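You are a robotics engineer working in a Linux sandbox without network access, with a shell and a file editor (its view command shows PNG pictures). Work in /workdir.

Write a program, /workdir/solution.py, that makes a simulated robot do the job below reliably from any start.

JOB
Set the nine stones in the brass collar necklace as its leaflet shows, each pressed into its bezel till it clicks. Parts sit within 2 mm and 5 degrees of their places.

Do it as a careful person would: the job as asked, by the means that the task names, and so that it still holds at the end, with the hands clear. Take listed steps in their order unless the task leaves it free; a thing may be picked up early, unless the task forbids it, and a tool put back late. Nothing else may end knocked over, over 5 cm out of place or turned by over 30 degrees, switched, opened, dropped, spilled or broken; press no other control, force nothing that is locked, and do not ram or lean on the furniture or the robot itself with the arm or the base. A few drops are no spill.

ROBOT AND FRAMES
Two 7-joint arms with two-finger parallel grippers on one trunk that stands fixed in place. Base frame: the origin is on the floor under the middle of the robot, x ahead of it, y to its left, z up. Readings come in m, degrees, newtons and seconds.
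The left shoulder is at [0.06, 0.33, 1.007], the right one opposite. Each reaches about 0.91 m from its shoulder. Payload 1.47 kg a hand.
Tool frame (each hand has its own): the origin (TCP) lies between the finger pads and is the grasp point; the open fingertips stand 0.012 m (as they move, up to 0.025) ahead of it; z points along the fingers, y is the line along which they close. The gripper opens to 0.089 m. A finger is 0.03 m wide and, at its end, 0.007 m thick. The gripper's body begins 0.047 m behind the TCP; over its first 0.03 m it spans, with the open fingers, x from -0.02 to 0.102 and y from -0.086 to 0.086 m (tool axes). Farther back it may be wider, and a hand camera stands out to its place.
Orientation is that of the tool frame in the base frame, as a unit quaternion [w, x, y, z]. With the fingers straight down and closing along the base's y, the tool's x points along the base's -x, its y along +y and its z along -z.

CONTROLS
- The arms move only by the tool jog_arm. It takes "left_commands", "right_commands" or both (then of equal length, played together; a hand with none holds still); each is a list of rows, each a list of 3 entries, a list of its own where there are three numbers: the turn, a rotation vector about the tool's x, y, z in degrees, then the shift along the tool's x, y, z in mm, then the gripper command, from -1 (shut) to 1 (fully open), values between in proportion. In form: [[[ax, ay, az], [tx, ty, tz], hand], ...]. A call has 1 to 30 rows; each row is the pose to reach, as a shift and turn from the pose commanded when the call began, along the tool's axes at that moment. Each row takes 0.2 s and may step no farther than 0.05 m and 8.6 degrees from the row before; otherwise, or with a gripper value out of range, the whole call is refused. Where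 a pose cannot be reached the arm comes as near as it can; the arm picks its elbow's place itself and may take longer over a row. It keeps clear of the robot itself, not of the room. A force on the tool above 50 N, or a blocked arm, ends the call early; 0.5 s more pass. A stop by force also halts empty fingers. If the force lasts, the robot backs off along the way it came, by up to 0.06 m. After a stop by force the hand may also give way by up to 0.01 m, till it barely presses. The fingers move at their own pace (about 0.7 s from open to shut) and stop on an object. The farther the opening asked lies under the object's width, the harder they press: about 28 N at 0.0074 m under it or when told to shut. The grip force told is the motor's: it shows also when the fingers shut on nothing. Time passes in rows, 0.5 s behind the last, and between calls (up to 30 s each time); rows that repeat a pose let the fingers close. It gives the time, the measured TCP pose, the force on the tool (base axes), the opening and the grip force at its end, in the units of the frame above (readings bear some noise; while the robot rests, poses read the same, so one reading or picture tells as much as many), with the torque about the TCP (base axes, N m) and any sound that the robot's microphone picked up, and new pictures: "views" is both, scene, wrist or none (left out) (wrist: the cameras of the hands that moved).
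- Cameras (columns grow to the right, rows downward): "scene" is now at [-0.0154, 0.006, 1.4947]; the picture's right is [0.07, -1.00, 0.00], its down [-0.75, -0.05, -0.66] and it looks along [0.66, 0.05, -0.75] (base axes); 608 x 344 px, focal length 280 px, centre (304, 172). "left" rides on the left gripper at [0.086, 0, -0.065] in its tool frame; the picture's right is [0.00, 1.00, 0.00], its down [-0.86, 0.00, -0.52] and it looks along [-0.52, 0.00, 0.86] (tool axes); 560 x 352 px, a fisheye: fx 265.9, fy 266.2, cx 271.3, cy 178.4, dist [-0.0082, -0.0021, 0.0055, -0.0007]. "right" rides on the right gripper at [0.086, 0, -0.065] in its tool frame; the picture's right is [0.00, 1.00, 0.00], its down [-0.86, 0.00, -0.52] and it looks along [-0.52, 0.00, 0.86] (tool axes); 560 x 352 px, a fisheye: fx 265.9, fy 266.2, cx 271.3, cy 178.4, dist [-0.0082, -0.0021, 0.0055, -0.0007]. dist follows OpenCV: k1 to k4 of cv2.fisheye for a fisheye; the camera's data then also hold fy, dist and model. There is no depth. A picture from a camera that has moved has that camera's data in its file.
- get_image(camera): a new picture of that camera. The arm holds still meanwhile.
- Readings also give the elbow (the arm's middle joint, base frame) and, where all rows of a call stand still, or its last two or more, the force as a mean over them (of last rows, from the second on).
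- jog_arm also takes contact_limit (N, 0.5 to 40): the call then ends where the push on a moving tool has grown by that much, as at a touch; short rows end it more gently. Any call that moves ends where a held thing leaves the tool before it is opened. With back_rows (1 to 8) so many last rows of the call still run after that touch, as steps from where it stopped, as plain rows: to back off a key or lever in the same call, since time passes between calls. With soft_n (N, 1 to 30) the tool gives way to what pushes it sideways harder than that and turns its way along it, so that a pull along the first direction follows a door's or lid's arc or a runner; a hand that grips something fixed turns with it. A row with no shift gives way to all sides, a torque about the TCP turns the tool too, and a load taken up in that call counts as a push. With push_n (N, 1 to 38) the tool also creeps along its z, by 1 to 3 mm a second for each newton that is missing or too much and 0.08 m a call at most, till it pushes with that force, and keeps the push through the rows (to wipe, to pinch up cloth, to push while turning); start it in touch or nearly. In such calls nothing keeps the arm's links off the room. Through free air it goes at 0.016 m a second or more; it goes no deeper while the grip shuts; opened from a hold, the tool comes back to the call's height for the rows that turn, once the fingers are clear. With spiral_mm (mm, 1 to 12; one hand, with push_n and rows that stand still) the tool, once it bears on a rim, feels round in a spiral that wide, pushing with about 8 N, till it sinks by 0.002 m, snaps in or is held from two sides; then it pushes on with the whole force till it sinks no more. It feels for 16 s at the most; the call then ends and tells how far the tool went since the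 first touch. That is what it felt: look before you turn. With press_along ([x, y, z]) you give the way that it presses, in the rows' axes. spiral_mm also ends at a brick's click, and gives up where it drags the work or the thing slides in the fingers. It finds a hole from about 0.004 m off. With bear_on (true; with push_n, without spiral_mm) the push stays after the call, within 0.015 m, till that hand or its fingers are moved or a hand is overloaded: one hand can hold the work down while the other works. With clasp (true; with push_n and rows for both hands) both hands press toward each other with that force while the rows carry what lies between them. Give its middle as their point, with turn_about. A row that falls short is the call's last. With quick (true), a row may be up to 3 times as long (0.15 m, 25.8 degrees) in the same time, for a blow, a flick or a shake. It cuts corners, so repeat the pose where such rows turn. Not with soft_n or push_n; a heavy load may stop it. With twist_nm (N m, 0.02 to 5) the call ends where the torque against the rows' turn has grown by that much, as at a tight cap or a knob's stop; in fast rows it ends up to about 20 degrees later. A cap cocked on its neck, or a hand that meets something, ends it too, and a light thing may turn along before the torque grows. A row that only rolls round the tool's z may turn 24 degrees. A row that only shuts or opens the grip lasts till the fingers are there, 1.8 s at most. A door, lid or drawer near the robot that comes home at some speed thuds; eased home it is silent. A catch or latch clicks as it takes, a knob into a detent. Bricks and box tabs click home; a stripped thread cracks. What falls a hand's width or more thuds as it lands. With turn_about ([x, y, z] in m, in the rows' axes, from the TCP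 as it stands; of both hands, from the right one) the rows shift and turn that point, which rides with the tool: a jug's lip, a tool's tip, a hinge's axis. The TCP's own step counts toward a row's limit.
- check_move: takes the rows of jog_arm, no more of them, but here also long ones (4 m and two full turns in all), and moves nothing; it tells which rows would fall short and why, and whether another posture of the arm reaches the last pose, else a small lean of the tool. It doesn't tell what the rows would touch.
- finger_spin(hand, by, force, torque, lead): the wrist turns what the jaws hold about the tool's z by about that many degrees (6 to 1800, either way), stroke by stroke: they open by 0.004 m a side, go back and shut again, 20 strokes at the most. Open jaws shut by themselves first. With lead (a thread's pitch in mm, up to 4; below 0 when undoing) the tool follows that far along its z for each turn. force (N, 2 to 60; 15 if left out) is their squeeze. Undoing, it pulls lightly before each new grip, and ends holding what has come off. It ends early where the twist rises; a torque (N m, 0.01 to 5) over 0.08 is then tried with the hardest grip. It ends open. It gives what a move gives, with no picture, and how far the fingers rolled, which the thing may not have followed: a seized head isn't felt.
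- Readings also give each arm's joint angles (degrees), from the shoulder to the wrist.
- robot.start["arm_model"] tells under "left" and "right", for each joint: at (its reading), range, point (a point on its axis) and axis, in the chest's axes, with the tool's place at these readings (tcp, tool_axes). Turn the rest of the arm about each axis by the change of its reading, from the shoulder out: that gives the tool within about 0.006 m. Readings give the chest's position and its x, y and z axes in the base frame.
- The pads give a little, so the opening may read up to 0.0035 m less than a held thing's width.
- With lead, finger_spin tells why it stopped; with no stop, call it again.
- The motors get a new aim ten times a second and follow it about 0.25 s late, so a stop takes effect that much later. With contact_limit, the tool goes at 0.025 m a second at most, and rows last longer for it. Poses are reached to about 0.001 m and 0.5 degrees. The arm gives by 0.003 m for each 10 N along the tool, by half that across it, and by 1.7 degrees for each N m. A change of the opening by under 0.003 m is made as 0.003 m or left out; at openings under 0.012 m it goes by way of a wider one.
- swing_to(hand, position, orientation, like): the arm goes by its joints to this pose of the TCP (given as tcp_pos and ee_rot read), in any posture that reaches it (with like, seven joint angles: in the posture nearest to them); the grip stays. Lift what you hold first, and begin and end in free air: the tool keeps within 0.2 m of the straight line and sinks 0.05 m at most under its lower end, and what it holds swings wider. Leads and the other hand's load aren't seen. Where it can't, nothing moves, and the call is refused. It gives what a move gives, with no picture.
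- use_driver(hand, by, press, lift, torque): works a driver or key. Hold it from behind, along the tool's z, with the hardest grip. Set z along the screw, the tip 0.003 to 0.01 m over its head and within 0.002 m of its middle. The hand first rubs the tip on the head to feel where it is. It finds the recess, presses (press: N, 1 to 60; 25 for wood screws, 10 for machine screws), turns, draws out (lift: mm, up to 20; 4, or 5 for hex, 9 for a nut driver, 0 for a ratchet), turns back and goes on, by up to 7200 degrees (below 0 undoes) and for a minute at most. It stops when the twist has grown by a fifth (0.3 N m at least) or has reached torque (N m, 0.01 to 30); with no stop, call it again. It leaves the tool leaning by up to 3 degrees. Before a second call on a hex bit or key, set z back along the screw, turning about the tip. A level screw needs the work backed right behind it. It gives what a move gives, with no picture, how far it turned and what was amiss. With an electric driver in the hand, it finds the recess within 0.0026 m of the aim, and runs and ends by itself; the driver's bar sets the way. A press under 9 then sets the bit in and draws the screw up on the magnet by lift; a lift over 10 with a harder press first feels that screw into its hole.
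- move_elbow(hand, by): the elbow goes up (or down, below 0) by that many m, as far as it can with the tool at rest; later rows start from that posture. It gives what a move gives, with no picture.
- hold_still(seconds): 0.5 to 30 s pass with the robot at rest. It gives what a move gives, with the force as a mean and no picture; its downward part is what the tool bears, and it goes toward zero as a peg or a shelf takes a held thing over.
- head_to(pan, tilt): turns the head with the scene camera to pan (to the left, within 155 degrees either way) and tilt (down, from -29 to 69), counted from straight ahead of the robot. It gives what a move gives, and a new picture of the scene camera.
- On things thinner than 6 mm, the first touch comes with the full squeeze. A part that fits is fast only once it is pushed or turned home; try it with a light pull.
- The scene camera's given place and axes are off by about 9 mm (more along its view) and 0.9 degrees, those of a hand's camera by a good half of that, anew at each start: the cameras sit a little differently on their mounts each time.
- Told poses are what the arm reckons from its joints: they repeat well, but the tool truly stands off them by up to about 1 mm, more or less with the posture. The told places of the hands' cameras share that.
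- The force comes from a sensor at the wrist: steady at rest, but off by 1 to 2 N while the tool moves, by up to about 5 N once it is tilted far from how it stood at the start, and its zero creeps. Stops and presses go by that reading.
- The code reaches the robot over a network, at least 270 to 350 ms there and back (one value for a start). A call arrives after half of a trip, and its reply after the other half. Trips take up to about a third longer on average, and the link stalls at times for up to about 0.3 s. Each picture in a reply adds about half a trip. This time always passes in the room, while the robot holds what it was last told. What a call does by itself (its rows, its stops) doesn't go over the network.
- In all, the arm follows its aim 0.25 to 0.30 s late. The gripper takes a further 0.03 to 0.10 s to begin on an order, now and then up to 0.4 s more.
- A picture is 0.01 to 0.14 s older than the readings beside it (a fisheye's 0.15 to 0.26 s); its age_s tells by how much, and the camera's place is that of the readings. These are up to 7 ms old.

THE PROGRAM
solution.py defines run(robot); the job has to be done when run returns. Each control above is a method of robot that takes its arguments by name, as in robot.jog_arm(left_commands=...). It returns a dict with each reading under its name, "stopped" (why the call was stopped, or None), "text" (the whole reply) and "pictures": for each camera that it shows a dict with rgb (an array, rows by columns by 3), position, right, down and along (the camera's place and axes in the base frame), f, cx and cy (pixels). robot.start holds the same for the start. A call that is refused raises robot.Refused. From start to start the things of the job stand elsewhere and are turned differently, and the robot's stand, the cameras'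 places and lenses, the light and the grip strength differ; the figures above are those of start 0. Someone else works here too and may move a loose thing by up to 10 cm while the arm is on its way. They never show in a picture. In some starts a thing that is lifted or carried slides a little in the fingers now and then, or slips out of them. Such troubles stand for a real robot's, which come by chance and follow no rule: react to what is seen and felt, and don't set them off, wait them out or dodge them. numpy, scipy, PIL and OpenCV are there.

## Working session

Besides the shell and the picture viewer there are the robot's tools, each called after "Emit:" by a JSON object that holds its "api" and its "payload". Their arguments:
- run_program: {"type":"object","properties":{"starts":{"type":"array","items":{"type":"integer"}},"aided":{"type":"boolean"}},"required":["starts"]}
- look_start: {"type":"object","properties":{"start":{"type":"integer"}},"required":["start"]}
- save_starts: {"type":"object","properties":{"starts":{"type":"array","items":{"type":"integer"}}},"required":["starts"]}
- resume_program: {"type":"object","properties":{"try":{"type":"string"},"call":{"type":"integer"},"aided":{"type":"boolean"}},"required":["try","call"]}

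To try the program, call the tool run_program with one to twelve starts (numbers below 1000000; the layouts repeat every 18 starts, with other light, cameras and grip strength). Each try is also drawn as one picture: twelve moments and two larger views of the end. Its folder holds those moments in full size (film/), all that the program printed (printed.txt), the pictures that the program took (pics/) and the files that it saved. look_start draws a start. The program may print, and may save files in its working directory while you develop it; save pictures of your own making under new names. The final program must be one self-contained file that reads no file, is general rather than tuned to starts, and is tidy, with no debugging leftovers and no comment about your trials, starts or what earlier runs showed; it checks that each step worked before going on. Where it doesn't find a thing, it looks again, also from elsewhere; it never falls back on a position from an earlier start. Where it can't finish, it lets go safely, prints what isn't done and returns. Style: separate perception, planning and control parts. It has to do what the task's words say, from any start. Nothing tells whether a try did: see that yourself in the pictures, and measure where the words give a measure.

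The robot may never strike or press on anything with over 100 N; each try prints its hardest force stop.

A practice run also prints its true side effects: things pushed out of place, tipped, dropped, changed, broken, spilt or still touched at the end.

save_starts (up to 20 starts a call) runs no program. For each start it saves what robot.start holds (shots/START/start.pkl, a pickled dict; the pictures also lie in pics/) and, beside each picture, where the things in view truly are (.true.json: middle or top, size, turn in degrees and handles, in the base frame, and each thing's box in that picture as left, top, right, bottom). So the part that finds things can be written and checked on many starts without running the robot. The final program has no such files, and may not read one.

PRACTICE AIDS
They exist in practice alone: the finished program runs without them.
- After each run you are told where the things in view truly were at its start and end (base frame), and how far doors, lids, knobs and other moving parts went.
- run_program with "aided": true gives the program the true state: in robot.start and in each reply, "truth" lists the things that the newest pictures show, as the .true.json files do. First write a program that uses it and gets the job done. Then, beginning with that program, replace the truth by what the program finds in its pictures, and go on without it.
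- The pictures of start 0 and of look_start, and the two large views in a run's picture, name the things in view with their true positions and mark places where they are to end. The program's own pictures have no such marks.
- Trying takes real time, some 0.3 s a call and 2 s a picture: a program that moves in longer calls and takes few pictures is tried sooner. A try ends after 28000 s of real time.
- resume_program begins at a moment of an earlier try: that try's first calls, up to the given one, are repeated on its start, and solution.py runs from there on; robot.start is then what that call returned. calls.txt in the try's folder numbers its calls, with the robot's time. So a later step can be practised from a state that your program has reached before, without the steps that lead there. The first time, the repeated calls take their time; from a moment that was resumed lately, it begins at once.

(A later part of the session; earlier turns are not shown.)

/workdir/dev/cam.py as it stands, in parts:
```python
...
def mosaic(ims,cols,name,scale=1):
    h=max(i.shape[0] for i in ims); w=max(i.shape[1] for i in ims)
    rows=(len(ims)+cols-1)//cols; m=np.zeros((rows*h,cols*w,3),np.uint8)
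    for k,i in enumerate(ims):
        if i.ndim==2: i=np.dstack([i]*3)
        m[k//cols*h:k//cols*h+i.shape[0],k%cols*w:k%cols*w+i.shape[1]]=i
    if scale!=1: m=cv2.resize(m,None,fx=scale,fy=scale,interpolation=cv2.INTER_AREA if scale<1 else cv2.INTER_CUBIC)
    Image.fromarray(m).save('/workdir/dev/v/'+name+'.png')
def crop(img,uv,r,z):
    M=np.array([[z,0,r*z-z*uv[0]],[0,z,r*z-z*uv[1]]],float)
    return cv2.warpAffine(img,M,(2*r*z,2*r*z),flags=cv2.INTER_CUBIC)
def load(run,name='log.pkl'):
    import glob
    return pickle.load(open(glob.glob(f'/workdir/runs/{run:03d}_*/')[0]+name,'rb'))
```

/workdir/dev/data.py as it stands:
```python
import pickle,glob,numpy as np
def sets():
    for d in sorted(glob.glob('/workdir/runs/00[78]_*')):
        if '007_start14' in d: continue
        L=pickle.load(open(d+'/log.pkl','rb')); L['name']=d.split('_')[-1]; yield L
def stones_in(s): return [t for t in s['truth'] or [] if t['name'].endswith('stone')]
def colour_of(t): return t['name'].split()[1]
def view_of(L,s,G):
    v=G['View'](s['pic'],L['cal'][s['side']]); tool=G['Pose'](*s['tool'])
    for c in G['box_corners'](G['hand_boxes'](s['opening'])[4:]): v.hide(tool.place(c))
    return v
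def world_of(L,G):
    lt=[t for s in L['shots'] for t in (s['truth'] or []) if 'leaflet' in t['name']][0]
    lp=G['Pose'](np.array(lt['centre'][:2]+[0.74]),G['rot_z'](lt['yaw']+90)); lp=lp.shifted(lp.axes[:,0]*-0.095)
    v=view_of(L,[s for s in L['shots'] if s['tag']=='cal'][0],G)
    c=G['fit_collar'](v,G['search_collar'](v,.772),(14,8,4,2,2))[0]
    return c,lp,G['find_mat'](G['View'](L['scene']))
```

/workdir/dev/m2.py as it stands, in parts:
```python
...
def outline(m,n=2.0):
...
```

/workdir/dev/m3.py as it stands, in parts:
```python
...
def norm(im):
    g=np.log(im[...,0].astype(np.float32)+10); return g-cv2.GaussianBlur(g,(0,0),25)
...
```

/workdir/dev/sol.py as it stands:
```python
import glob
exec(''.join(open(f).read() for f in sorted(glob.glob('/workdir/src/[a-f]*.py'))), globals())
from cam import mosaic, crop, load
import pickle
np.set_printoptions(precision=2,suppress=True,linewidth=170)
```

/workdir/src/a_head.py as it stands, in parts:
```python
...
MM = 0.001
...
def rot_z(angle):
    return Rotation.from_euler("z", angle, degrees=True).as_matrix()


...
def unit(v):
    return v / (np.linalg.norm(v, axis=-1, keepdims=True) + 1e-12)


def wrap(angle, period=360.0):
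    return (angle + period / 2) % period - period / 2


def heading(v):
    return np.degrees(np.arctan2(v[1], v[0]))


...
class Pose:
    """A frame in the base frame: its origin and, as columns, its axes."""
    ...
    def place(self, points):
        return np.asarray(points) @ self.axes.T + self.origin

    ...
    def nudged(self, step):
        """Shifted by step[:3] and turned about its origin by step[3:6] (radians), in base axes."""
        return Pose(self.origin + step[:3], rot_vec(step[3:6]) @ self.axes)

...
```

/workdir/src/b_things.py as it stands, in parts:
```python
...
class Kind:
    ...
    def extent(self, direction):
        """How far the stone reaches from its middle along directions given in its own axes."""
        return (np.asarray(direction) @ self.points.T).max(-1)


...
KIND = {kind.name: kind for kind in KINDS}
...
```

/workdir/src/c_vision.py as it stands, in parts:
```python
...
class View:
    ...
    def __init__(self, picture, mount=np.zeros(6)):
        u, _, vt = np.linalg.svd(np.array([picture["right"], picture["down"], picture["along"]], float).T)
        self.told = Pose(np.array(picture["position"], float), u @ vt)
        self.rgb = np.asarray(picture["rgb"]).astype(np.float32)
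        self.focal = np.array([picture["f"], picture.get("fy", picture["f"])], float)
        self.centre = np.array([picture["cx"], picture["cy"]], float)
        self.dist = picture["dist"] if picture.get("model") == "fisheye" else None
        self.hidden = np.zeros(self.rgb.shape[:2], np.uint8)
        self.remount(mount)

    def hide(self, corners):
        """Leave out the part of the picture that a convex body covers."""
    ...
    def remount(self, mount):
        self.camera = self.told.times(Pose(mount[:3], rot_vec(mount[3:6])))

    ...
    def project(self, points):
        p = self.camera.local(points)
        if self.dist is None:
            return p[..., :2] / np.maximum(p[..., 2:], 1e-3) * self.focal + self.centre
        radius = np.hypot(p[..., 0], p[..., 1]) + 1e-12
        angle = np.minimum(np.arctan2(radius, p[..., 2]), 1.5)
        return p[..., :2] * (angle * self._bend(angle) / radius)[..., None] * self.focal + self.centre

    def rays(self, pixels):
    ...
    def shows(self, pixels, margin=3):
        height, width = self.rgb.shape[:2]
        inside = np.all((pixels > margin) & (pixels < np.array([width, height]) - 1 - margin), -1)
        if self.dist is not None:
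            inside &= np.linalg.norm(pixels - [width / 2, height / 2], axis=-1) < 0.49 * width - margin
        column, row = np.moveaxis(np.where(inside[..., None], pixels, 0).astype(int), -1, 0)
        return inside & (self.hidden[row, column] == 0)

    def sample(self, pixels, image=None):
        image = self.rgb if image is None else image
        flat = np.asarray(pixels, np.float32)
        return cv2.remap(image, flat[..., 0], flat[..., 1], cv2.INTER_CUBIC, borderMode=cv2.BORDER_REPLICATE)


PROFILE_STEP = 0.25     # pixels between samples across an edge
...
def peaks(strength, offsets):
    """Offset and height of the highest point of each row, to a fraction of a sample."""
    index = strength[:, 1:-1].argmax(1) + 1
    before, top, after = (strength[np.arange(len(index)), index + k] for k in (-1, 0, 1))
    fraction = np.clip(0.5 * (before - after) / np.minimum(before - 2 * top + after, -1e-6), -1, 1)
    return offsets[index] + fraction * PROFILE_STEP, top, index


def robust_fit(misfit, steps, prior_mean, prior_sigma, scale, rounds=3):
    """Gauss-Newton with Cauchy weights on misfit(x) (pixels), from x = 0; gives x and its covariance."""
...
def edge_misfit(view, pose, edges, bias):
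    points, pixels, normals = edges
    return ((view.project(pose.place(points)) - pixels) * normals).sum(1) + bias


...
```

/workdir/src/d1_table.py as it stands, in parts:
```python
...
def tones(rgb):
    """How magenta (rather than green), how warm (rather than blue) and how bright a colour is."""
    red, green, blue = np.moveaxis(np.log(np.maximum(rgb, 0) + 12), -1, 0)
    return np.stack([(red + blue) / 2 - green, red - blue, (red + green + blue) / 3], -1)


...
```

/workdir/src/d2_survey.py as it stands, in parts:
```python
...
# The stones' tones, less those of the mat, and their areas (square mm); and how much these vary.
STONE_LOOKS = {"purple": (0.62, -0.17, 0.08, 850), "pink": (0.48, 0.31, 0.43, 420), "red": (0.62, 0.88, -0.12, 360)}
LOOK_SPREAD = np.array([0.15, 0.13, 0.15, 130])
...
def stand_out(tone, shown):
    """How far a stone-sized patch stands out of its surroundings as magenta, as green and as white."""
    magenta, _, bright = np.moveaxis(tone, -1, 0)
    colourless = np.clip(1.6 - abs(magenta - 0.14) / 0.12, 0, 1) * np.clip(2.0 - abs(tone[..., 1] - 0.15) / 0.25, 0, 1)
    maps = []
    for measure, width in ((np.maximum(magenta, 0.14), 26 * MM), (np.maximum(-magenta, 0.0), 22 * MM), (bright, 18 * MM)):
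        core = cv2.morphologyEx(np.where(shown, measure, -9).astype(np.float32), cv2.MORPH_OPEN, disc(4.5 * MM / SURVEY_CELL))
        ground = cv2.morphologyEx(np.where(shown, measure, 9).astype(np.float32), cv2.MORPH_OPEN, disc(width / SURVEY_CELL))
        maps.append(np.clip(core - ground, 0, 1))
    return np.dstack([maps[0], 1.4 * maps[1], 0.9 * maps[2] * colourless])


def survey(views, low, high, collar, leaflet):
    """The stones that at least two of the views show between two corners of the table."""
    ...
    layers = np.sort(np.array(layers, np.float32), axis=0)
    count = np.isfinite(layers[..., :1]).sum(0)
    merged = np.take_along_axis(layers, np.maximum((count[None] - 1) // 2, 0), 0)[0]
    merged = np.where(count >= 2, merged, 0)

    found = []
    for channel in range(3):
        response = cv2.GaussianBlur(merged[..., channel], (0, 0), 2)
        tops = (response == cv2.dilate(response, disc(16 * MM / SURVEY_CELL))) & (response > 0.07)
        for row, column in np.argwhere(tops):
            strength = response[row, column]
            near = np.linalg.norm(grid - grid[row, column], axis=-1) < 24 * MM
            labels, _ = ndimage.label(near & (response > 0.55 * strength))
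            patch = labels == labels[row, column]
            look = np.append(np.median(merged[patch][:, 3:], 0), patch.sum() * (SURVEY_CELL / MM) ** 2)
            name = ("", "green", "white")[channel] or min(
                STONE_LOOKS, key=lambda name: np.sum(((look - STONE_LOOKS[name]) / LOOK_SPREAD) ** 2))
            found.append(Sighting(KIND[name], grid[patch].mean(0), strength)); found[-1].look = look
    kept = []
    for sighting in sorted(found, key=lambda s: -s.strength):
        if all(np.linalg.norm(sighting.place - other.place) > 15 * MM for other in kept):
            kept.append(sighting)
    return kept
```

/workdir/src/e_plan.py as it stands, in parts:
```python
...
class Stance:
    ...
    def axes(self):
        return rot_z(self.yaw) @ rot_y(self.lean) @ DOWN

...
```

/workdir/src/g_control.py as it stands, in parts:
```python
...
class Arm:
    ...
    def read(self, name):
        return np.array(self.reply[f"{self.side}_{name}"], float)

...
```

```bash
cd /workdir && python3 - <<'EOF'
s=open('src/d2_survey.py').read()
s=s.replace('''STONE_LOOKS = {"purple": (0.62, -0.17, 0.08, 850), "pink": (0.48, 0.31, 0.43, 420), "red": (0.62, 0.88, -0.12, 360)}''','''STONE_LOOKS = {"purple": (0.62, -0.17, 0.0, 600), "pink": (0.46, 0.3, 0.35, 340), "red": (0.6, 0.82, -0.15, 260)}''')
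s=s.replace('''    magenta, _, bright = np.moveaxis(tone, -1, 0)
    colourless = np.clip(1.6 - abs(magenta - 0.14) / 0.12, 0, 1) * np.clip(2.0 - abs(tone[..., 1] - 0.15) / 0.25, 0, 1)
''','''    magenta, warm, bright = np.moveaxis(tone, -1, 0)
    white = np.clip(1.6 - abs(magenta - 0.14) / 0.1, 0, 1) * np.clip(2.0 - abs(warm - 0.15) / 0.2, 0, 1) \\
        * np.clip(bright / 0.4, 0, 1)
''')
s=s.replace("0.9 * maps[2] * colourless","0.7 * maps[2] * white").replace("(response > 0.07)","(response > 0.12)")
s=s.replace("; found[-1].look = look","")
open('src/d2_survey.py','w').write(s)
EOF
cat > src/d3_stone.py <<'EOF'
# ---------------------------------------------------------------------------- the pose of a stone

EDGE_INSET = 0.3 * MM       # a stone's edge shows this far inside its true outline


def stone_layers(view, kind):
    """The picture as Lab colours, with a fourth layer that is high on stones of this kind."""
    tone = tones(view.rgb)
    measure = {"green": -1.5 * tone[..., 0], "white": 0.7 * tone[..., 2]}.get(kind.name, tone[..., 0])
    return np.dstack([cv2.cvtColor(view.rgb / 255, cv2.COLOR_RGB2Lab), measure]).astype(np.float32)


def edge_strength(view, kind, pixels):
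    """Along rows of pixels that lead outward from a stone: how much each looks like its edge, 0 to 1."""
    if kind not in view.layers:
        view.layers[kind] = stone_layers(view, kind)
    values = view.sample(pixels, view.layers[kind])
    slope = ndimage.gaussian_filter1d(values[..., :3], 2.0, axis=1, order=1) / PROFILE_STEP
    sharp = np.linalg.norm(slope * [1.0, 1.0, 1.0], axis=-1)
    fall = -ndimage.gaussian_filter1d(values[..., 3], 5.0, axis=1, order=1) / PROFILE_STEP
    least = 0.3 if kind.name == "white" else 0.0
    return sharp / (sharp + 8.0) * np.clip(fall / 0.05, least, 1.0), sharp


def trace_outline(view, kind, place):
    """The closed line round a place that follows the stone's edge best, as pixels."""
    centre = view.project(place)
    scale = view.focal[0] / np.linalg.norm(place - view.camera.origin)
    longest = np.linalg.norm(kind.points, axis=1).max()
    angles = np.radians(np.arange(0, 360, 6))
    outward = np.c_[np.cos(angles), np.sin(angles)]
    for slack in (6 * MM, 3 * MM):
        radii = np.arange(max(7 * MM - slack, 2 * MM) * scale, (longest + slack) * scale * 1.1, PROFILE_STEP)
        pixels = centre + outward[:, None] * radii[:, None]
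        gain = edge_strength(view, kind, pixels)[0] * view.shows(pixels)
        bend = 1.5 * (np.log(radii[:, None] / radii) / (angles[1] - angles[0])) ** 2 * 0.1
        total, came_from = np.zeros(len(radii)), []
        for row in np.vstack([gain] * 3):
            options = total - bend
            came_from.append(options.argmax(1))
            total = options.max(1) + row
        path = [total.argmax()]
        for back in came_from[:0:-1]:
            path.append(back[path[-1]])
        line = centre + outward * radii[path[::-1][len(angles):2 * len(angles)], None]
        centre = 0.5 * (line.min(0) + line.max(0))
    return line


def touching_planes(view, line):
    """Outward normals of planes through the camera that touch the traced outline."""
    angles = np.radians(np.arange(0, 360, 12))
    outward = np.c_[np.cos(angles), np.sin(angles)]
    touch = line[(outward @ line.T).argmax(1)]
    normals = unit(np.cross(view.rays(touch + outward[:, ::-1] * [-1, 1]), view.rays(touch)))
    return normals * np.sign((normals * view.rays(touch + outward)).sum(1))[:, None]


def attitudes(kind):
    """Turns that cover every way in which a stone can lie."""
    spins = np.arange(0, kind.symmetry or 1, 15.0)
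    turns = [(side, tilt, spin - side) for tilt in (0, 12, 22, 33, 50, 70, 90, 110, 135, 158, 180)
             for side in np.linspace(0, 360, 1 + round(20 * np.sin(np.radians(tilt)) ** 0.5), endpoint=False)
             for spin in spins]
    return Rotation.from_euler("ZYZ", turns, degrees=True).as_matrix()


def rough_poses(views, kind, place):
    """For each way of lying (flat, tilted, on its side, upside down) the poses that fit the outlines best."""
    planes = [touching_planes(view, trace_outline(view, kind, place)) for view in views]
    normals = np.vstack(planes)
    limits = np.concatenate([n @ view.camera.origin for view, n in zip(views, planes)])
    turns = attitudes(kind)
    targets = limits - np.array([kind.extent(normals @ turn) for turn in turns]) + EDGE_INSET
    weights = np.ones_like(targets)
    for _ in range(4):
        weighted = normals * weights[..., None]
        origins = np.linalg.solve(weighted.transpose(0, 2, 1) @ normals,
                                  (weighted * targets[..., None]).sum(1)[..., None])[..., 0]
        misfit = (origins @ normals.T - targets) / (0.6 * MM)
        weights = 1 / (1 + misfit ** 2)
    cost = np.log1p(misfit ** 2).mean(1)
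    tilts = np.degrees(np.arccos(np.clip(turns[:, 2, 2], -1, 1)))
    chosen = []
    for low, high, count in ((-1, 5, 1), (5, 45, 3), (45, 120, 1), (120, 181, 2)):
        options = np.flatnonzero((tilts > low) & (tilts <= high))
        chosen += list(options[np.argsort(cost[options])[:count]])
    return [Pose(origins[i], turns[i]) for i in chosen if cost[i] < cost.min() + 0.6]


def silhouette(view, kind, pose, count=56):
    """Points of the stone, in its own frame, evenly round its outline in the picture; their pixels and normals."""
    pixels = view.project(pose.place(kind.points))
    hull = cv2.convexHull(pixels.astype(np.float32), returnPoints=False)[:, 0]
    hull = np.append(hull, hull[0])
    run = np.append(0, np.linalg.norm(np.diff(pixels[hull], axis=0), axis=1).cumsum())

    def at(values, shift=0.0):
        marks = ((np.arange(count) + shift) / count % 1) * run[-1]
        return np.stack([np.interp(marks, run, column) for column in values[hull].T], 1)

    normals = unit(at(pixels, 0.5) - at(pixels, -0.5))[:, ::-1] * [1, -1]
    return at(kind.points), at(pixels), normals


def stone_edges(view, kind, pose, reach, shift=0.0):
    """Where the picture has the stone's edge near its outline, and the share of the outline that shows."""
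    points, pixels, normals = silhouette(view, kind, pose)
    inset = EDGE_INSET * view.focal[0] / np.linalg.norm(pose.origin - view.camera.origin)
    pixels = pixels + shift - inset * normals
    offsets = np.arange(-reach - 3, reach + 3.01, PROFILE_STEP)
    strength, sharp = edge_strength(view, kind, pixels[:, None] + normals[:, None] * offsets[:, None])
    crest = sharp >= ndimage.maximum_filter1d(sharp, 3, axis=1)
    rating = strength * crest * np.exp(-0.5 * (offsets / reach) ** 2) * (abs(offsets) <= reach)
    index = rating.argmax(1)
    around = np.clip(index[:, None] + [-1, 0, 1], 0, len(offsets) - 1)
    offset = offsets[index] + peaks(np.take_along_axis(sharp, around, 1), np.array([0.0, 0.0, 0.0]))[0]
    shown = view.shows(pixels)
    good = shown & (rating.max(1) > 0.05)
    return (points[good], (pixels + normals * (offset + inset)[:, None])[good], normals[good]), shown.sum()


def fit_stone(views, kind, guess, sigma, reaches=(3, 2, 1.5), wobble=0.5):
    """The stone's pose by its edges, and the share of its outlines that agrees with it.

    sigma bounds the change (shift and turn, base axes); each picture may lie `wobble` pixels off.
    """
    count = len(views)
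    sigma = np.concatenate([sigma, [0.3], [wobble] * 2 * count])
    total, agreement = np.zeros(len(sigma)), 0.0
    for reach in reaches:
        shifts = total[7:].reshape(-1, 2)
        found = [stone_edges(view, kind, guess.nudged(total), reach, shift) for view, shift in zip(views, shifts)]

        def misfit(x):
            x = total + x
            pose = guess.nudged(x)
            return np.concatenate([edge_misfit(view, pose, edges, x[6]) + edges[2] @ shift
                                   for view, (edges, _), shift in zip(views, found, x[7:].reshape(-1, 2))])

        if sum(len(edges[0]) for edges, _ in found) < 8 * count:
            return guess, 0.0
        step, _ = robust_fit(misfit, [1e-5] * 3 + [1e-3] * 3 + [0.1] * (1 + 2 * count), -total, sigma, max(0.4, reach / 4))
        agreement = np.exp(-(misfit(step) / 0.6) ** 2).sum() / sum(shown for _, shown in found)
        total = total + step
    return guess.nudged(total), agreement


FREE = np.array([3 * MM] * 3 + [0.2] * 3)
LEVEL = np.array([3 * MM] * 3 + [1e-4, 1e-4, 0.2])


def locate_stone(views, kind, place):
    """The pose of the stone near a place, and how well it fits."""
    fits = [fit_stone(views, kind, guess, FREE) for guess in rough_poses(views, kind, place)]
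    pose, _ = max(fits, key=lambda fit: fit[1])
    return fit_stone(views, kind, pose, FREE, (1.5, 1.5))


EOF
python3 - <<'EOF'
s=open('/workdir/src/c_vision.py').read()
s=s.replace('''        self.remount(mount)

    def hide''','''        self.layers = {}
        self.remount(mount)

    def hide''')
open('/workdir/src/c_vision.py','w').write(s)
EOF
cd dev && cat > p4.py <<'EOF'
from sol import *
from data import *
import time,sys
ims=[];res=[]
for L in sets():
    c,lp,mat=world_of(L,globals())
    S=[s for s in L['shots'] if isinstance(s['tag'],dict)]
    for i in range(0,len(S),3):
        tr=S[i:i+3]; t=tr[0]['tag']; kind=KIND[colour_of(t)]; p=np.array(t['centre'])
        vs=[view_of(L,s,globals()) for s in tr]
        now=[u for u in stones_in(tr[2]) if u['name']==t['name'] and np.linalg.norm(np.array(u['centre'])-p)<.003]
        t0=time.time()
        F=[f for f in survey(vs,p-.07,p+.07,c,lp) if f.kind is kind and np.linalg.norm(f.place-p)<.015]
        if not F or not now: print(L['name'],kind.name,'seen',len(F),'there',len(now)); continue
        t=now[0]
        pose,ag=locate_stone(vs,kind,F[0].place)
        dy=wrap(heading(pose.axes[:,0])-t['yaw'],kind.symmetry) if kind.symmetry else 0
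        res.append((L['name'],kind.name,t['tilt'],pose.tilt,*(pose.origin-t['centre'])/MM,dy,ag,time.time()-t0))
        for v in vs:
            im=crop(v.rgb.astype(np.uint8),v.project(pose.origin),36,3); q=(silhouette(v,kind,pose)[1]-v.project(pose.origin)+36)*3
            for a in q.round().astype(int): 
                if 0<=a.min() and a.max()<216: im[a[1],a[0]]=255,255,0
            ims.append(im)
pickle.dump((res,ims),open('p4.pkl','wb'))
A=np.array([r[2:] for r in res])
print('n',len(A),'time',A[:,-1].mean()); print('err',A[:,2:5].mean(0),A[:,2:5].std(0))
fl=A[:,0]==0; print('flat tilt',np.sort(A[fl,1])[::-1][:12],'yaw err',A[fl,5][A[fl,5]!=0]); print('tilted err',np.sort(A[~fl,1]-A[~fl,0])); print('agree',np.sort(A[:,6])[::6])
bad=[i for i,a in enumerate(A) if abs(a[0]-a[1])>5 or np.abs(a[2:5]).max()>1.5 or a[6]<.55]
for i in bad: print(i,*res[i][:2],A[i])
if bad: mosaic([ims[3*i+k] for i in bad[:12] for k in range(3)],6,'a')
EOF
python3 p4.py
```

```text
start16 purple seen 0 there 0
start17 white seen 0 there 0
start6 white seen 0 there 0
n 77 time 0.33733764252105314
err [-0.21 -0.11  0.18] [0.68 0.58 0.86]
flat tilt [174.13 172.3    8.15   7.65   7.57   6.52   6.43   5.8    5.66   5.55   5.34   4.98] yaw err [ 2.59  2.47 -0.31 -1.32 -1.19 -1.05  0.12 -1.41 -1.21  0.96  0.43 -0.33 -0.19 -0.28 -0.89 -2.73 -1.17  1.22  1.08 -0.74  1.05  0.55  0.44 -0.4   0.25  0.08 -0.69  2.23
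  1.    0.13]
tilted err [ -3.07  -2.75  -2.19  -1.91  -1.89  -1.37  -1.36  -1.25  -1.03  -0.92  -0.88  -0.87  -0.7   -0.14   0.2    0.62   1.86   2.23   2.64   3.05   4.61   4.97 140.11]
agree [0.59 0.64 0.67 0.69 0.71 0.73 0.74 0.76 0.8  0.83 0.85 0.86 0.9 ]
3 start0 green [  0.   172.3    0.34   1.53  -3.26   2.59   0.69   0.44]
6 start0 green [ 0.    5.8  -1.07  0.23  0.36  2.47  0.62  0.44]
10 start11 purple [  0.   174.13  -0.45   0.16  -3.57  -1.32   0.7    0.46]
11 start11 green [ 0.    8.15 -1.08  0.53  0.26 -1.19  0.77  0.44]
14 start11 green [ 0.    7.65 -0.83  0.16 -0.07 -1.05  0.72  0.45]
29 start14 green [ 0.    5.66  0.29 -0.41  0.42  0.43  0.63  0.41]
45 start17 purple [ 0.    4.69 -1.55 -0.02  0.21 -0.89  0.63  0.44]
46 start17 green [ 25.   165.11  -1.57   1.08  -3.78   2.41   0.66   0.34]
48 start17 green [ 0.    7.57 -0.87 -0.51  0.09 -2.73  0.65  0.31]
49 start17 pink [ 0.    5.55 -0.81 -0.19  0.21  0.    0.7   0.25]
58 start3 pink [0.   6.43 0.54 0.27 0.34 0.   0.63 0.3 ]
65 start6 green [ 0.    6.52  1.18 -1.1   0.66  0.25  0.8   0.41]
66 start6 pink [ 0.    5.34  0.03 -0.35  1.2   0.    0.75  0.3 ]
67 start6 red [ 0.    0.64  0.67 -1.61  0.65  0.08  0.82  0.32]
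72 start9 white [ 0.    0.85  1.63 -0.01  0.57  0.    0.88  0.26]
```

View /workdir/dev/v/a.png

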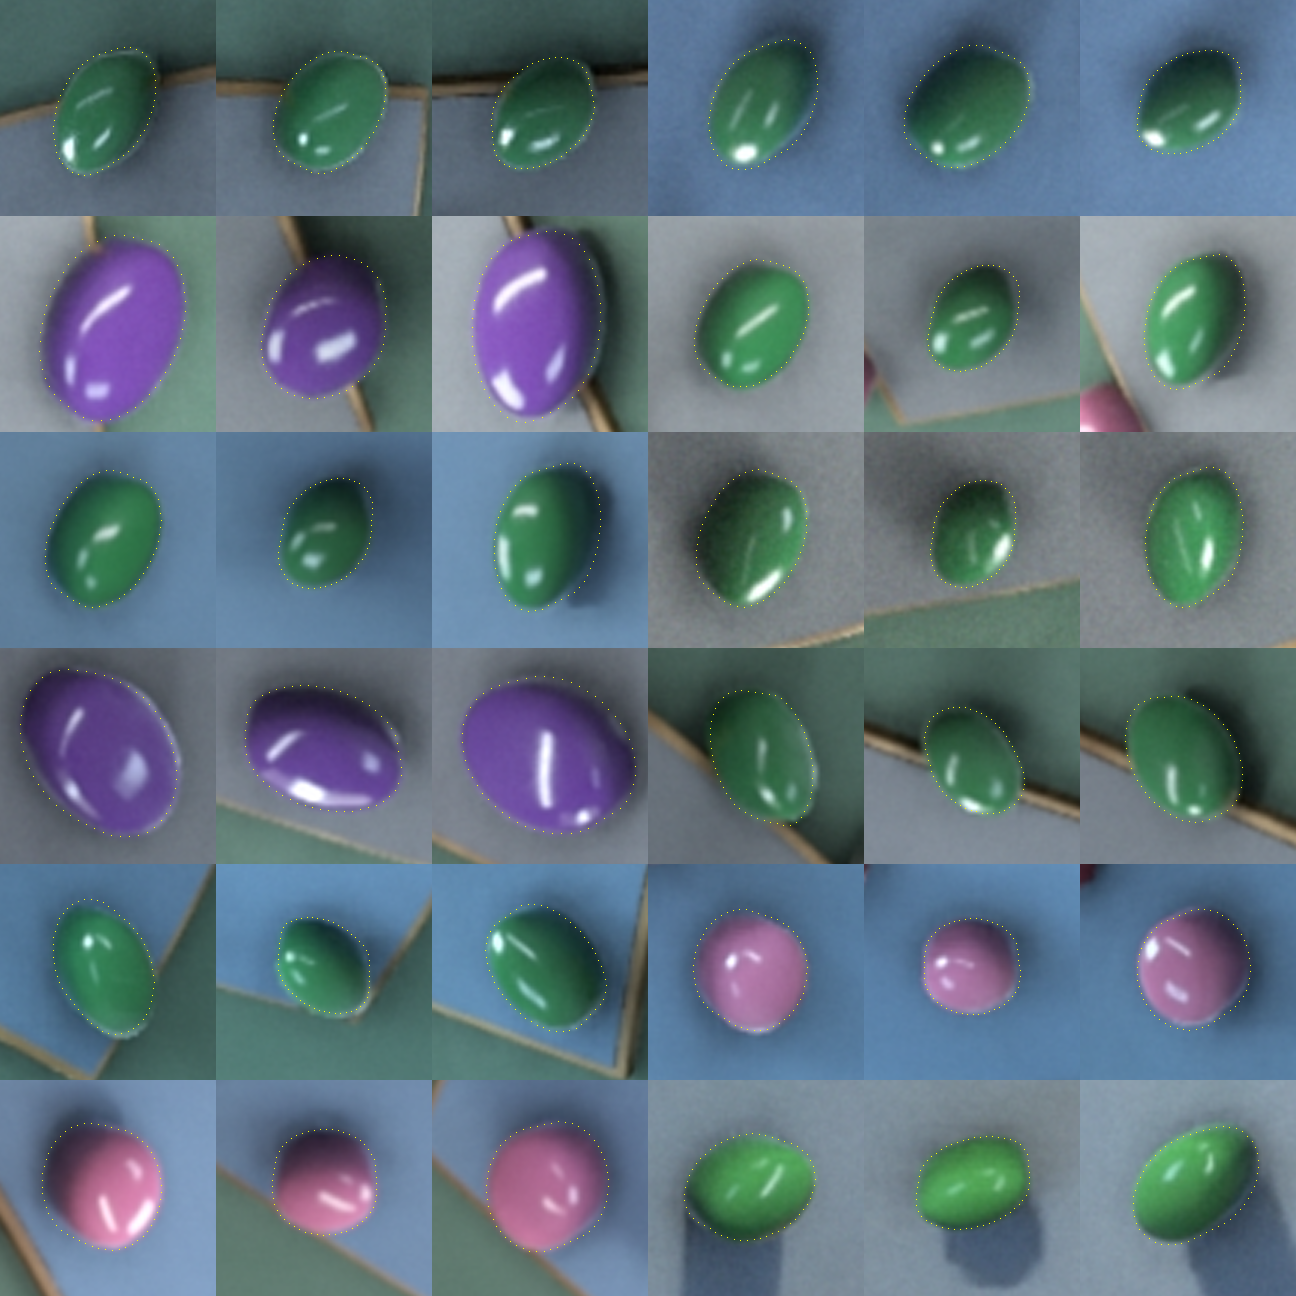

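```bash
cd /workdir/dev && python3 -c "import matplotlib; print(matplotlib.__version__)"; cat > cases.py <<'EOF'
from sol import *
from data import *
C=[]
for L in sets():
    c,lp,mat=world_of(L,globals())
    S=[s for s in L['shots'] if isinstance(s['tag'],dict)]
    for i in range(0,len(S),3):
        tr=S[i:i+3]; t=tr[0]['tag']; kind=KIND[colour_of(t)]; p=np.array(t['centre'])
        vs=[view_of(L,s,globals()) for s in tr]
        now=[u for u in stones_in(tr[2]) if u['name']==t['name'] and np.linalg.norm(np.array(u['centre'])-p)<.003]
        F=[f for f in survey(vs,p-.07,p+.07,c,lp) if f.kind is kind and np.linalg.norm(f.place-p)<.015]
        if F and now: C.append(dict(name=L['name'],side=tr[0]['side'],kind=kind.name,shots=tr,cal=L['cal'],truth=now[0],place=F[0].place))
pickle.dump(C,open('cases.pkl','wb'))
EOF
python3 cases.py; cat > p5.py <<'EOF'
from sol import *
from data import *
C=pickle.load(open('cases.pkl','rb')); R={}
for c in C:
    t=c['truth']; kind=KIND[c['kind']]
    if t['tilt']: continue
    vs=[view_of(c,s,globals()) for s in c['shots']]
    g=Pose(np.array(t['centre'][:2]+[t['foot_top_z'][0]+.0075]),rot_z(t['yaw']))
    pose,ag=fit_stone(vs,kind,g,[.003,.003,.0002,1e-4,1e-4,.03],(4,3,2,2),wobble=0.15)
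    for v in vs:
        (P,px,n),_=stone_edges(v,kind,pose,2.5)
        d=np.linalg.norm(pose.origin-v.camera.origin)/v.focal[0]
        r=-edge_misfit(v,pose,(P,px,n),0)*d-EDGE_INSET
        N=unit(np.cross(v.rays(px+n[:,::-1]*[-1,1]),v.rays(px))); N*=np.sign((N*v.rays(px+n)).sum(1))[:,None]; N=N@pose.axes
        R.setdefault(kind.name,[]).append(np.c_[np.degrees(np.arcsin(N[:,2])),np.degrees(np.arctan2(abs(N[:,1]),abs(N[:,0]))),r/MM])
eb=np.arange(-55,56,10)
print('elev   ',(eb[:-1]+5).astype(float))
for k,r in R.items():
    r=np.vstack(r)
    for lo,hi in ((0,20),(20,70),(70,91)) if KIND[k].symmetry else ((0,91),):
        print(k[:4],lo,np.array([np.median(x) if len(x:=r[(r[:,0]>a)&(r[:,0]<a+10)&(r[:,1]>=lo)&(r[:,1]<hi),2])>5 else np.nan for a in eb[:-1]]))
EOF
python3 p5.py
```

```text
elev    [-50. -40. -30. -20. -10.   0.  10.  20.  30.  40.  50.]
pink 0 [  nan -0.15 -0.29 -0.7  -0.95 -0.45 -0.31 -0.31 -0.22 -0.28 -0.17]
gree 0 [  nan -0.12 -0.23 -0.78 -1.01 -0.51 -0.51 -0.39 -0.26 -0.08 -0.26]
gree 20 [  nan -0.1  -0.25 -0.87 -0.98 -0.49 -0.39 -0.46 -0.26 -0.28 -0.25]
gree 70 [  nan -0.13 -0.38 -0.83 -0.89 -0.53 -0.45 -0.51 -0.48 -0.34 -0.25]
whit 0 [ 0.01 -0.05 -0.17 -0.23 -0.17 -0.16 -0.18 -0.17 -0.11 -0.16  0.01]
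red 0 [  nan -0.23 -0.13 -0.2  -0.23 -0.37 -0.49 -0.47 -0.17 -0.18 -0.22]
red 20 [  nan -0.2  -0.27 -0.32 -0.23 -0.28 -0.36 -0.49 -0.43 -0.33 -0.25]
red 70 [-0.23 -0.32  0.    0.02 -0.42 -0.69 -0.11 -0.32 -0.41 -0.2  -0.07]
purp 0 [  nan -0.07 -0.52 -0.96 -0.99 -0.5  -0.4  -0.42 -0.47 -0.24 -0.15]
purp 20 [  nan  0.05 -0.25 -0.38 -0.76 -0.42 -0.24 -0.28 -0.25 -0.16 -0.04]
purp 70 [  nan   nan -0.03  0.05 -0.27 -0.12   nan -0.38 -0.34 -0.22 -0.04]Traceback (most recent call last):
  File "<string>", line 1, in <module>
    import matplotlib; print(matplotlib.__version__)
    ^^^^^^^^^^^^^^^^^
ModuleNotFoundError: No module named 'matplotlib'
```

```bash
cd /workdir && python3 - <<'EOF'
s=open('src/d3_stone.py').read()
s=s.replace('''EDGE_INSET = 0.3 * MM       # a stone's edge shows this far inside its true outline

''','''def edge_inset(kind, normals):
    """How far inside its true outline a stone's edge shows: most where its gloss mirrors the table."""
    slope = np.degrees(np.arcsin(normals[..., 2]))
    if kind.name in ("white", "red"):
        return np.full_like(slope, 0.45 * MM if kind.name == "white" else 0.6 * MM)
    return np.interp(slope, (-40, -30, -20, -10, 0, 20, 40), (0.4, 0.55, 1.05, 1.25, 0.8, 0.7, 0.5)) * MM


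def planes_through(view, pixels, outward):
    """Normals of the planes through the camera that touch an outline at these pixels."""
    normals = unit(np.cross(view.rays(pixels + outward[:, ::-1] * [-1, 1]), view.rays(pixels)))
    return normals * np.sign((normals * view.rays(pixels + outward)).sum(1))[:, None]

''')
s=s.replace('''    touch = line[(outward @ line.T).argmax(1)]
    normals = unit(np.cross(view.rays(touch + outward[:, ::-1] * [-1, 1]), view.rays(touch)))
    return normals * np.sign((normals * view.rays(touch + outward)).sum(1))[:, None]
''','''    return planes_through(view, line[(outward @ line.T).argmax(1)], outward)
''')
s=s.replace("for turn in turns]) + EDGE_INSET","for turn in turns]) + edge_inset(kind, normals)")
s=s.replace('''    inset = EDGE_INSET * view.focal[0] / np.linalg.norm(pose.origin - view.camera.origin)
    pixels = pixels + shift - inset * normals
''','''    inset = edge_inset(kind, planes_through(view, pixels, normals)) * view.focal[0] \\
        / np.linalg.norm(pose.origin - view.camera.origin)
    pixels = pixels + shift - inset[:, None] * normals
''')
open('src/d3_stone.py','w').write(s)
EOF
cd dev && cat > p6.py <<'EOF'
from sol import *
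from data import *
C=pickle.load(open('cases.pkl','rb')); A=[]
for i,c in enumerate(C):
    t=c['truth']; kind=KIND[c['kind']]
    vs=[view_of(c,s,globals()) for s in c['shots']]
    fits=[fit_stone(vs,kind,g,FREE,(3,2,1.5,1.5)) for g in rough_poses(vs,kind,c['place'])]
    def off(p): 
        low=p.origin[2]-kind.extent(-p.axes[2]); return min((low-.74,low-.746),key=abs)/MM
    right=[f for f in fits if abs(f[0].tilt-t['tilt'])<12]; wrong=[f for f in fits if abs(f[0].tilt-t['tilt'])>=12]
    r=max(right,key=lambda f:f[1]); w=max(wrong,key=lambda f:f[1]) if wrong else None
    dy=wrap(heading(r[0].axes[:,0])-t['yaw'],kind.symmetry) if kind.symmetry else 0
    A.append([t['tilt'],r[0].tilt,r[1],off(r[0]),dy,*((w[0].tilt,w[1],off(w[0])) if w else (0,0,0))])
    if w and w[1]>r[1]-.12: print(i,c['name'],kind.name,np.array(A[-1]))
A=np.array(A); fl=A[:,0]==0
print('flat tilt',np.sort(A[fl,1])[::-1][:16],'yaw err',A[fl,4][A[fl,4]!=0].std()); print('tilted err',np.sort(A[~fl,1]-A[~fl,0])); print('agree',np.sort(A[:,2])[::6]); print('low',np.sort(A[:,3])[::4],A[:,3].max()); print(np.sort(A[~fl,0]))
EOF
python3 p6.py
```

```text
0 start0 red [ 31.    34.03   0.75  -0.19  -7.2  149.93   0.65   0.57]
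1 start0 pink [  0.     1.22   0.78   0.     0.   177.64   0.72   2.28]
2 start0 purple [ 19.    18.49   0.63   0.47   0.48 168.64   0.62   0.2 ]
3 start0 green [  0.     3.49   0.75  -0.52   0.56 176.69   0.71   2.2 ]
4 start0 white [  0.     1.47   0.82   0.03   0.   178.4    0.77   2.28]
5 start0 white [  0.     0.23   0.87   0.14   0.   178.45   0.82   2.2 ]
6 start0 green [  0.     2.05   0.7   -0.31   3.08 179.77   0.69   2.14]
7 start0 pink [ 32.    28.34   0.68   0.35   0.   154.17   0.62   0.3 ]
8 start11 red [  0.     2.82   0.83  -0.63  -0.34 177.86   0.76   2.01]
9 start11 pink [21.   13.89  0.59  1.52  0.   35.41  0.67 -0.93]
10 start11 purple [  0.     3.96   0.63  -0.58   0.41 175.65   0.69   1.92]
11 start11 green [  0.     1.57   0.79  -0.27  -0.86 176.41   0.8    2.02]
13 start11 white [  0.     1.41   0.85  -0.62   0.   177.63   0.77   1.67]
14 start11 green [  0.     1.1    0.81  -0.5   -0.4  178.66   0.72   1.75]
15 start11 pink [ 21.    17.47   0.63   0.14   0.   163.75   0.6   -1.29]
16 start11 red [ 25.    26.78   0.75  -0.25   4.03 156.55   0.65  -0.41]
17 start12 red [  0.     1.69   0.8   -1.32   0.01 176.99   0.69   1.11]
18 start12 pink [  0.     3.08   0.71  -0.96   0.   178.52   0.67   1.7 ]
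19 start12 purple [ 23.    15.     0.52   2.28  -4.32 162.15   0.57   0.8 ]
20 start12 green [  0.     1.44   0.67  -0.08  -2.22 178.89   0.65   2.42]
21 start12 white [  0.     2.57   0.83   0.14   0.   175.75   0.75   2.66]
22 start12 white [  0.     0.52   0.8   -0.5    0.   178.33   0.76   1.59]
23 start12 green [ 18.    23.96   0.59  -2.28  -5.16 156.01   0.53  -2.91]
24 start12 pink [  0.     4.05   0.61  -1.31   0.   176.2    0.63   1.48]
25 start12 red [  0.     2.52   0.73  -0.89  -1.02 176.82   0.69   1.71]
26 start14 red [160.   158.71   0.83  -0.25  -0.87  20.27   0.77   0.72]
27 start14 pink [  0.     1.53   0.72  -0.65   0.   177.89   0.69   1.68]
28 start14 purple [  0.     2.02   0.7   -0.6    0.85 179.91   0.64   1.65]
29 start14 green [  0.     1.84   0.67  -0.3    0.68 177.68   0.64   1.95]
30 start14 white [  0.     1.82   0.87  -0.49   0.   177.64   0.82   1.87]
32 start14 green [159.   155.61   0.69   0.15   2.58  22.72   0.61   1.08]
33 start14 pink [  0.     3.78   0.76  -0.26   0.   177.93   0.66  -3.41]
34 start14 red [  0.     0.13   0.84   0.03  -0.29 179.71   0.78   2.33]
35 start16 red [ 26.    27.21   0.72  -0.06  -1.09 153.17   0.67  -0.92]
36 start16 pink [  0.     2.03   0.79  -0.12   0.   178.59   0.81   2.29]
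37 start16 green [ 21.    18.2    0.67   0.95  -0.43 162.04   0.66  -0.08]
39 start16 white [  0.     1.99   0.83  -0.35   0.   176.83   0.75   2.06]
40 start16 green [159.   159.33   0.64  -0.38   0.27  17.98   0.57   1.26]
41 start16 pink [  0.     2.49   0.78  -0.33   0.   176.67   0.76   2.14]
42 start16 red [  0.     0.7    0.76  -0.46  -0.13 178.3    0.67   1.96]
43 start17 red [  0.     1.     0.86   0.03  -0.07 179.09   0.81  -3.42]
44 start17 pink [  0.     3.07   0.78  -0.29   0.   177.32   0.79   2.3 ]
45 start17 purple [  0.     2.79   0.68  -0.69  -1.59 175.99   0.62   1.83]
46 start17 green [ 25.    17.32   0.58   1.3    1.12 163.79   0.64  -1.12]
47 start17 white [  0.     2.14   0.91  -0.55   0.   176.84   0.84   1.76]
48 start17 green [  0.     5.17   0.73  -1.32   0.36 175.51   0.74   1.85]
49 start17 pink [  0.     6.42   0.75  -1.17   0.   170.87   0.68   1.77]
50 start17 red [  0.     1.17   0.78  -0.56  -0.61 179.28   0.68   1.82]
51 start3 red [  0.     1.82   0.78   0.28   1.36 178.07   0.72   2.78]
52 start3 pink [  0.     1.7    0.8    0.52   0.   178.14   0.76   2.86]
53 start3 purple [  0.     0.98   0.71   0.02   0.57 179.12   0.68   2.3 ]
54 start3 green [  0.     2.05   0.77   0.07  -1.2  178.62   0.71   2.57]
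56 start3 white [  0.     0.89   0.83  -0.15   0.   178.07   0.79   1.94]
57 start3 green [  0.     0.63   0.75  -0.34   0.24 178.29   0.74   1.87]
58 start3 pink [  0.     3.66   0.74  -0.52   0.   177.05   0.76   2.05]
59 start3 red [  0.     0.85   0.86  -0.65   0.73 178.68   0.8    1.6 ]
60 start6 red [  0.     1.38   0.86  -0.53   0.6  178.96   0.77   1.95]
61 start6 pink [  0.     1.86   0.78  -0.39   0.   179.06   0.74   2.04]
62 start6 purple [  0.     1.35   0.73  -0.43   0.6  178.06   0.68   1.67]
63 start6 green [ 21.    20.33   0.71  -0.21   1.48 159.62   0.68  -1.08]
64 start6 white [ 21.    19.88   0.92   0.33   0.   161.07   0.86  -1.12]
65 start6 green [  0.     0.66   0.79   0.33   1.31 179.31   0.75   2.55]
66 start6 pink [  0.     3.21   0.74   0.28   0.   176.94   0.73   2.91]
67 start6 red [  0.     1.9    0.8   -0.07  -0.61 178.26   0.76   2.37]
68 start9 red [ 23.    25.29   0.72  -0.8    1.07 154.5    0.66  -1.7 ]
69 start9 pink [ 21.    16.21   0.75   0.22   0.   165.48   0.7   -1.23]
70 start9 purple [  0.     2.22   0.7   -0.89   0.27 178.57   0.67   1.5 ]
71 start9 green [  0.     1.06   0.69  -0.62   0.36 178.67   0.65   1.74]
72 start9 white [  0.     0.81   0.88   0.     0.   177.66   0.81   2.33]
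74 start9 green [  0.     1.65   0.82  -0.18   0.85 178.77   0.76   2.2 ]
76 start9 red [  0.     0.74   0.8   -0.06   0.52 177.94   0.77   2.33]
flat tilt [6.42 5.17 4.05 3.96 3.78 3.66 3.49 3.21 3.08 3.07 2.82 2.79 2.57 2.52 2.49 2.36] yaw err 0.9813509005480862
tilted err [-8.   -7.68 -7.11 -4.79 -3.66 -3.53 -3.39 -2.8  -1.9  -1.46 -1.29 -1.12 -1.04 -0.89 -0.73 -0.67 -0.51  0.33  1.21  1.78  2.29  3.03  5.96]
agree [0.52 0.63 0.68 0.7  0.72 0.75 0.75 0.78 0.79 0.8  0.83 0.86 0.9 ]
low [-2.28 -1.17 -0.8  -0.65 -0.6  -0.53 -0.5  -0.39 -0.33 -0.27 -0.21 -0.12 -0.06  0.03  0.08  0.14  0.28  0.47  0.89  2.28] 2.282557540811858
[ 18.  19.  20.  21.  21.  21.  21.  21.  21.  23.  23.  25.  25.  25.  26.  28.  29.  31.  32.  35. 159. 159. 160.]
```

```bash
cd /workdir/dev && cat > p7.py <<'EOF'
import sys,glob,pickle
from data import *
w=sys.argv[1]; sm=sys.argv[2]
src=''.join(open(f).read() for f in sorted(glob.glob('/workdir/src/[a-f]*.py')))
src=src.replace("slope * [1.0, 1.0, 1.0]","slope * ([1,1,1] if kind.name=='white' else [%s])"%w).replace("values[..., :3], 2.0","values[..., :3], "+sm)
exec(src); np.set_printoptions(precision=2,suppress=True,linewidth=170)
C=pickle.load(open('cases.pkl','rb'))
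for c in C: c['vs']=[view_of(c,s,globals()) for s in c['shots']]
E=np.arange(-40,41,10); TAB={k:np.full(9,.6) for k in ('white','red','o')}
key=lambda kind: kind.name if kind.name in TAB else 'o'
def edge_inset(kind,normals): return np.interp(np.degrees(np.arcsin(normals[...,2])),E,TAB[key(kind)])*MM
for it in range(2):
    R={}
    for c in C:
        t=c['truth']; kind=KIND[c['kind']]; vs=c['vs']
        if t['tilt']: continue
        g=Pose(np.array(t['centre'][:2]+[t['foot_top_z'][0]+.0075]),rot_z(t['yaw']))
        pose,ag=fit_stone(vs,kind,g,[.003,.003,.0002,1e-4,1e-4,.03],(4,3,2),wobble=0.15)
        for v in vs:
            (P,px,n),_=stone_edges(v,kind,pose,2.5); N=planes_through(v,px,n)
            R.setdefault(key(kind),[]).append(np.c_[np.degrees(np.arcsin(N[:,2])),edge_misfit(v,pose,(P,px,n),0)*np.linalg.norm(pose.origin-v.camera.origin)/v.focal[0]/MM])
    for k,r in R.items():
        r=np.vstack(r); TAB[k]=TAB[k]+[np.median(r[abs(r[:,0]-e)<5,1]) for e in E]
A=[]
for c in C:
    t=c['truth']; kind=KIND[c['kind']]; vs=c['vs']
    fits=[fit_stone(vs,kind,g,FREE,(3,2,1.5,1.5)) for g in rough_poses(vs,kind,c['place']) if (g.tilt>90)==(t['tilt']>90)]
    p,ag=max(fits,key=lambda f:f[1]); low=p.origin[2]-kind.extent(-p.axes[2])
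    A.append([t['tilt'],p.tilt-t['tilt'],ag,min((low-.74,low-.746),key=abs)/MM,wrap(heading(p.axes[:,0])-t['yaw'],kind.symmetry) if kind.symmetry else np.nan])
A=np.array(A); fl=A[:,0]==0; rms=lambda x: round(float(np.sqrt(np.nanmean(x**2))),2)
print(w,sm,'flat tilt',rms(A[fl,1]),A[fl,1].max().round(1),'tilted',rms(A[~fl,1]),abs(A[~fl,1]).max().round(1),'ag',A[:,2].mean().round(2),A[:,2].min().round(2),'z',rms(A[:,3]),abs(A[:,3]).max().round(1),'yaw',rms(A[fl,4]),'\n   ',TAB['o'],TAB['red'],TAB['white'])
EOF
export OMP_NUM_THREADS=1; (python3 p7.py 1,1,1 2.0; python3 p7.py .3,1,1 2.0;python3 p7.py 1,.3,.3 2.0) & (python3 p7.py 0,1,1 3.0; python3 p7.py .5,1,1 3.5; python3 p7.py 1,1,1 3.5); wait
```

```text
0,1,1 3.0 flat tilt 2.1 4.4 tilted 4.15 12.4 ag 0.77 0.53 z 0.63 2.9 yaw 1.15 
    [0.3  0.51 0.92 1.14 0.48 0.33 0.39 0.34 0.32] [0.39 0.13 0.35 0.58 0.44 0.13 0.53 0.26 0.28] [0.01 0.19 0.27 0.21 0.18 0.21 0.2  0.07 0.17]
1,1,1 2.0 flat tilt 2.2 4.7 tilted 4.63 14.0 ag 0.78 0.59 z 0.64 2.2 yaw 0.88 
    [0.07 0.26 0.93 1.1  0.48 0.34 0.38 0.28 0.26] [0.25 0.06 0.18 0.37 0.34 0.16 0.45 0.24 0.23] [-0.    0.18  0.25  0.2   0.15  0.17  0.19  0.07  0.15]
.3,1,1 2.0 flat tilt 2.1 5.3 tilted 4.42 13.7 ag 0.77 0.51 z 0.61 2.2 yaw 1.09 
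    [0.2  0.44 0.88 1.14 0.47 0.35 0.38 0.33 0.32] [0.38 0.12 0.32 0.54 0.42 0.15 0.53 0.27 0.27] [-0.    0.18  0.25  0.2   0.15  0.17  0.19  0.07  0.15]
.5,1,1 3.5 flat tilt 2.13 4.8 tilted 3.93 12.7 ag 0.78 0.57 z 0.63 2.5 yaw 0.96 
    [0.16 0.4  0.99 1.2  0.49 0.35 0.39 0.31 0.29] [0.31 0.1  0.29 0.56 0.38 0.15 0.47 0.26 0.25] [-0.    0.19  0.28  0.21  0.2   0.22  0.2   0.08  0.17]
1,.3,.3 2.0 flat tilt 2.92 7.6 tilted 2.96 9.0 ag 0.74 0.55 z 0.67 2.1 yaw 1.44 
    [0.05 0.18 0.81 0.97 0.44 0.32 0.35 0.19 0.26] [ 0.17 -0.05  0.09  0.23  0.27  0.26  0.41  0.26  0.18] [-0.    0.18  0.25  0.2   0.15  0.17  0.19  0.07  0.15]
1,1,1 3.5 flat tilt 2.27 5.4 tilted 3.32 9.9 ag 0.78 0.59 z 0.64 2.2 yaw 0.85 
    [0.07 0.28 1.   1.17 0.5  0.36 0.38 0.29 0.26] [0.26 0.05 0.21 0.42 0.33 0.18 0.45 0.26 0.2 ] [-0.    0.19  0.28  0.21  0.2   0.22  0.2   0.08  0.17]
```

```bash
cd /workdir/dev && cat > p8.py <<'EOF'
from sol import *
C=pickle.load(open('cases.pkl','rb'))
from data import *
ims=[]
for i in (1,9,15,19,23,46,53,57,32,40,31,64):
    c=C[i]
    for s in c['shots']:
        v=view_of(c,s,globals()); ims.append(crop(s['pic']['rgb'],v.project(np.array(c['truth']['centre'])),32,4))
mosaic(ims,6,'a')
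EOF
python3 p8.py
```

```text
(no output)
```

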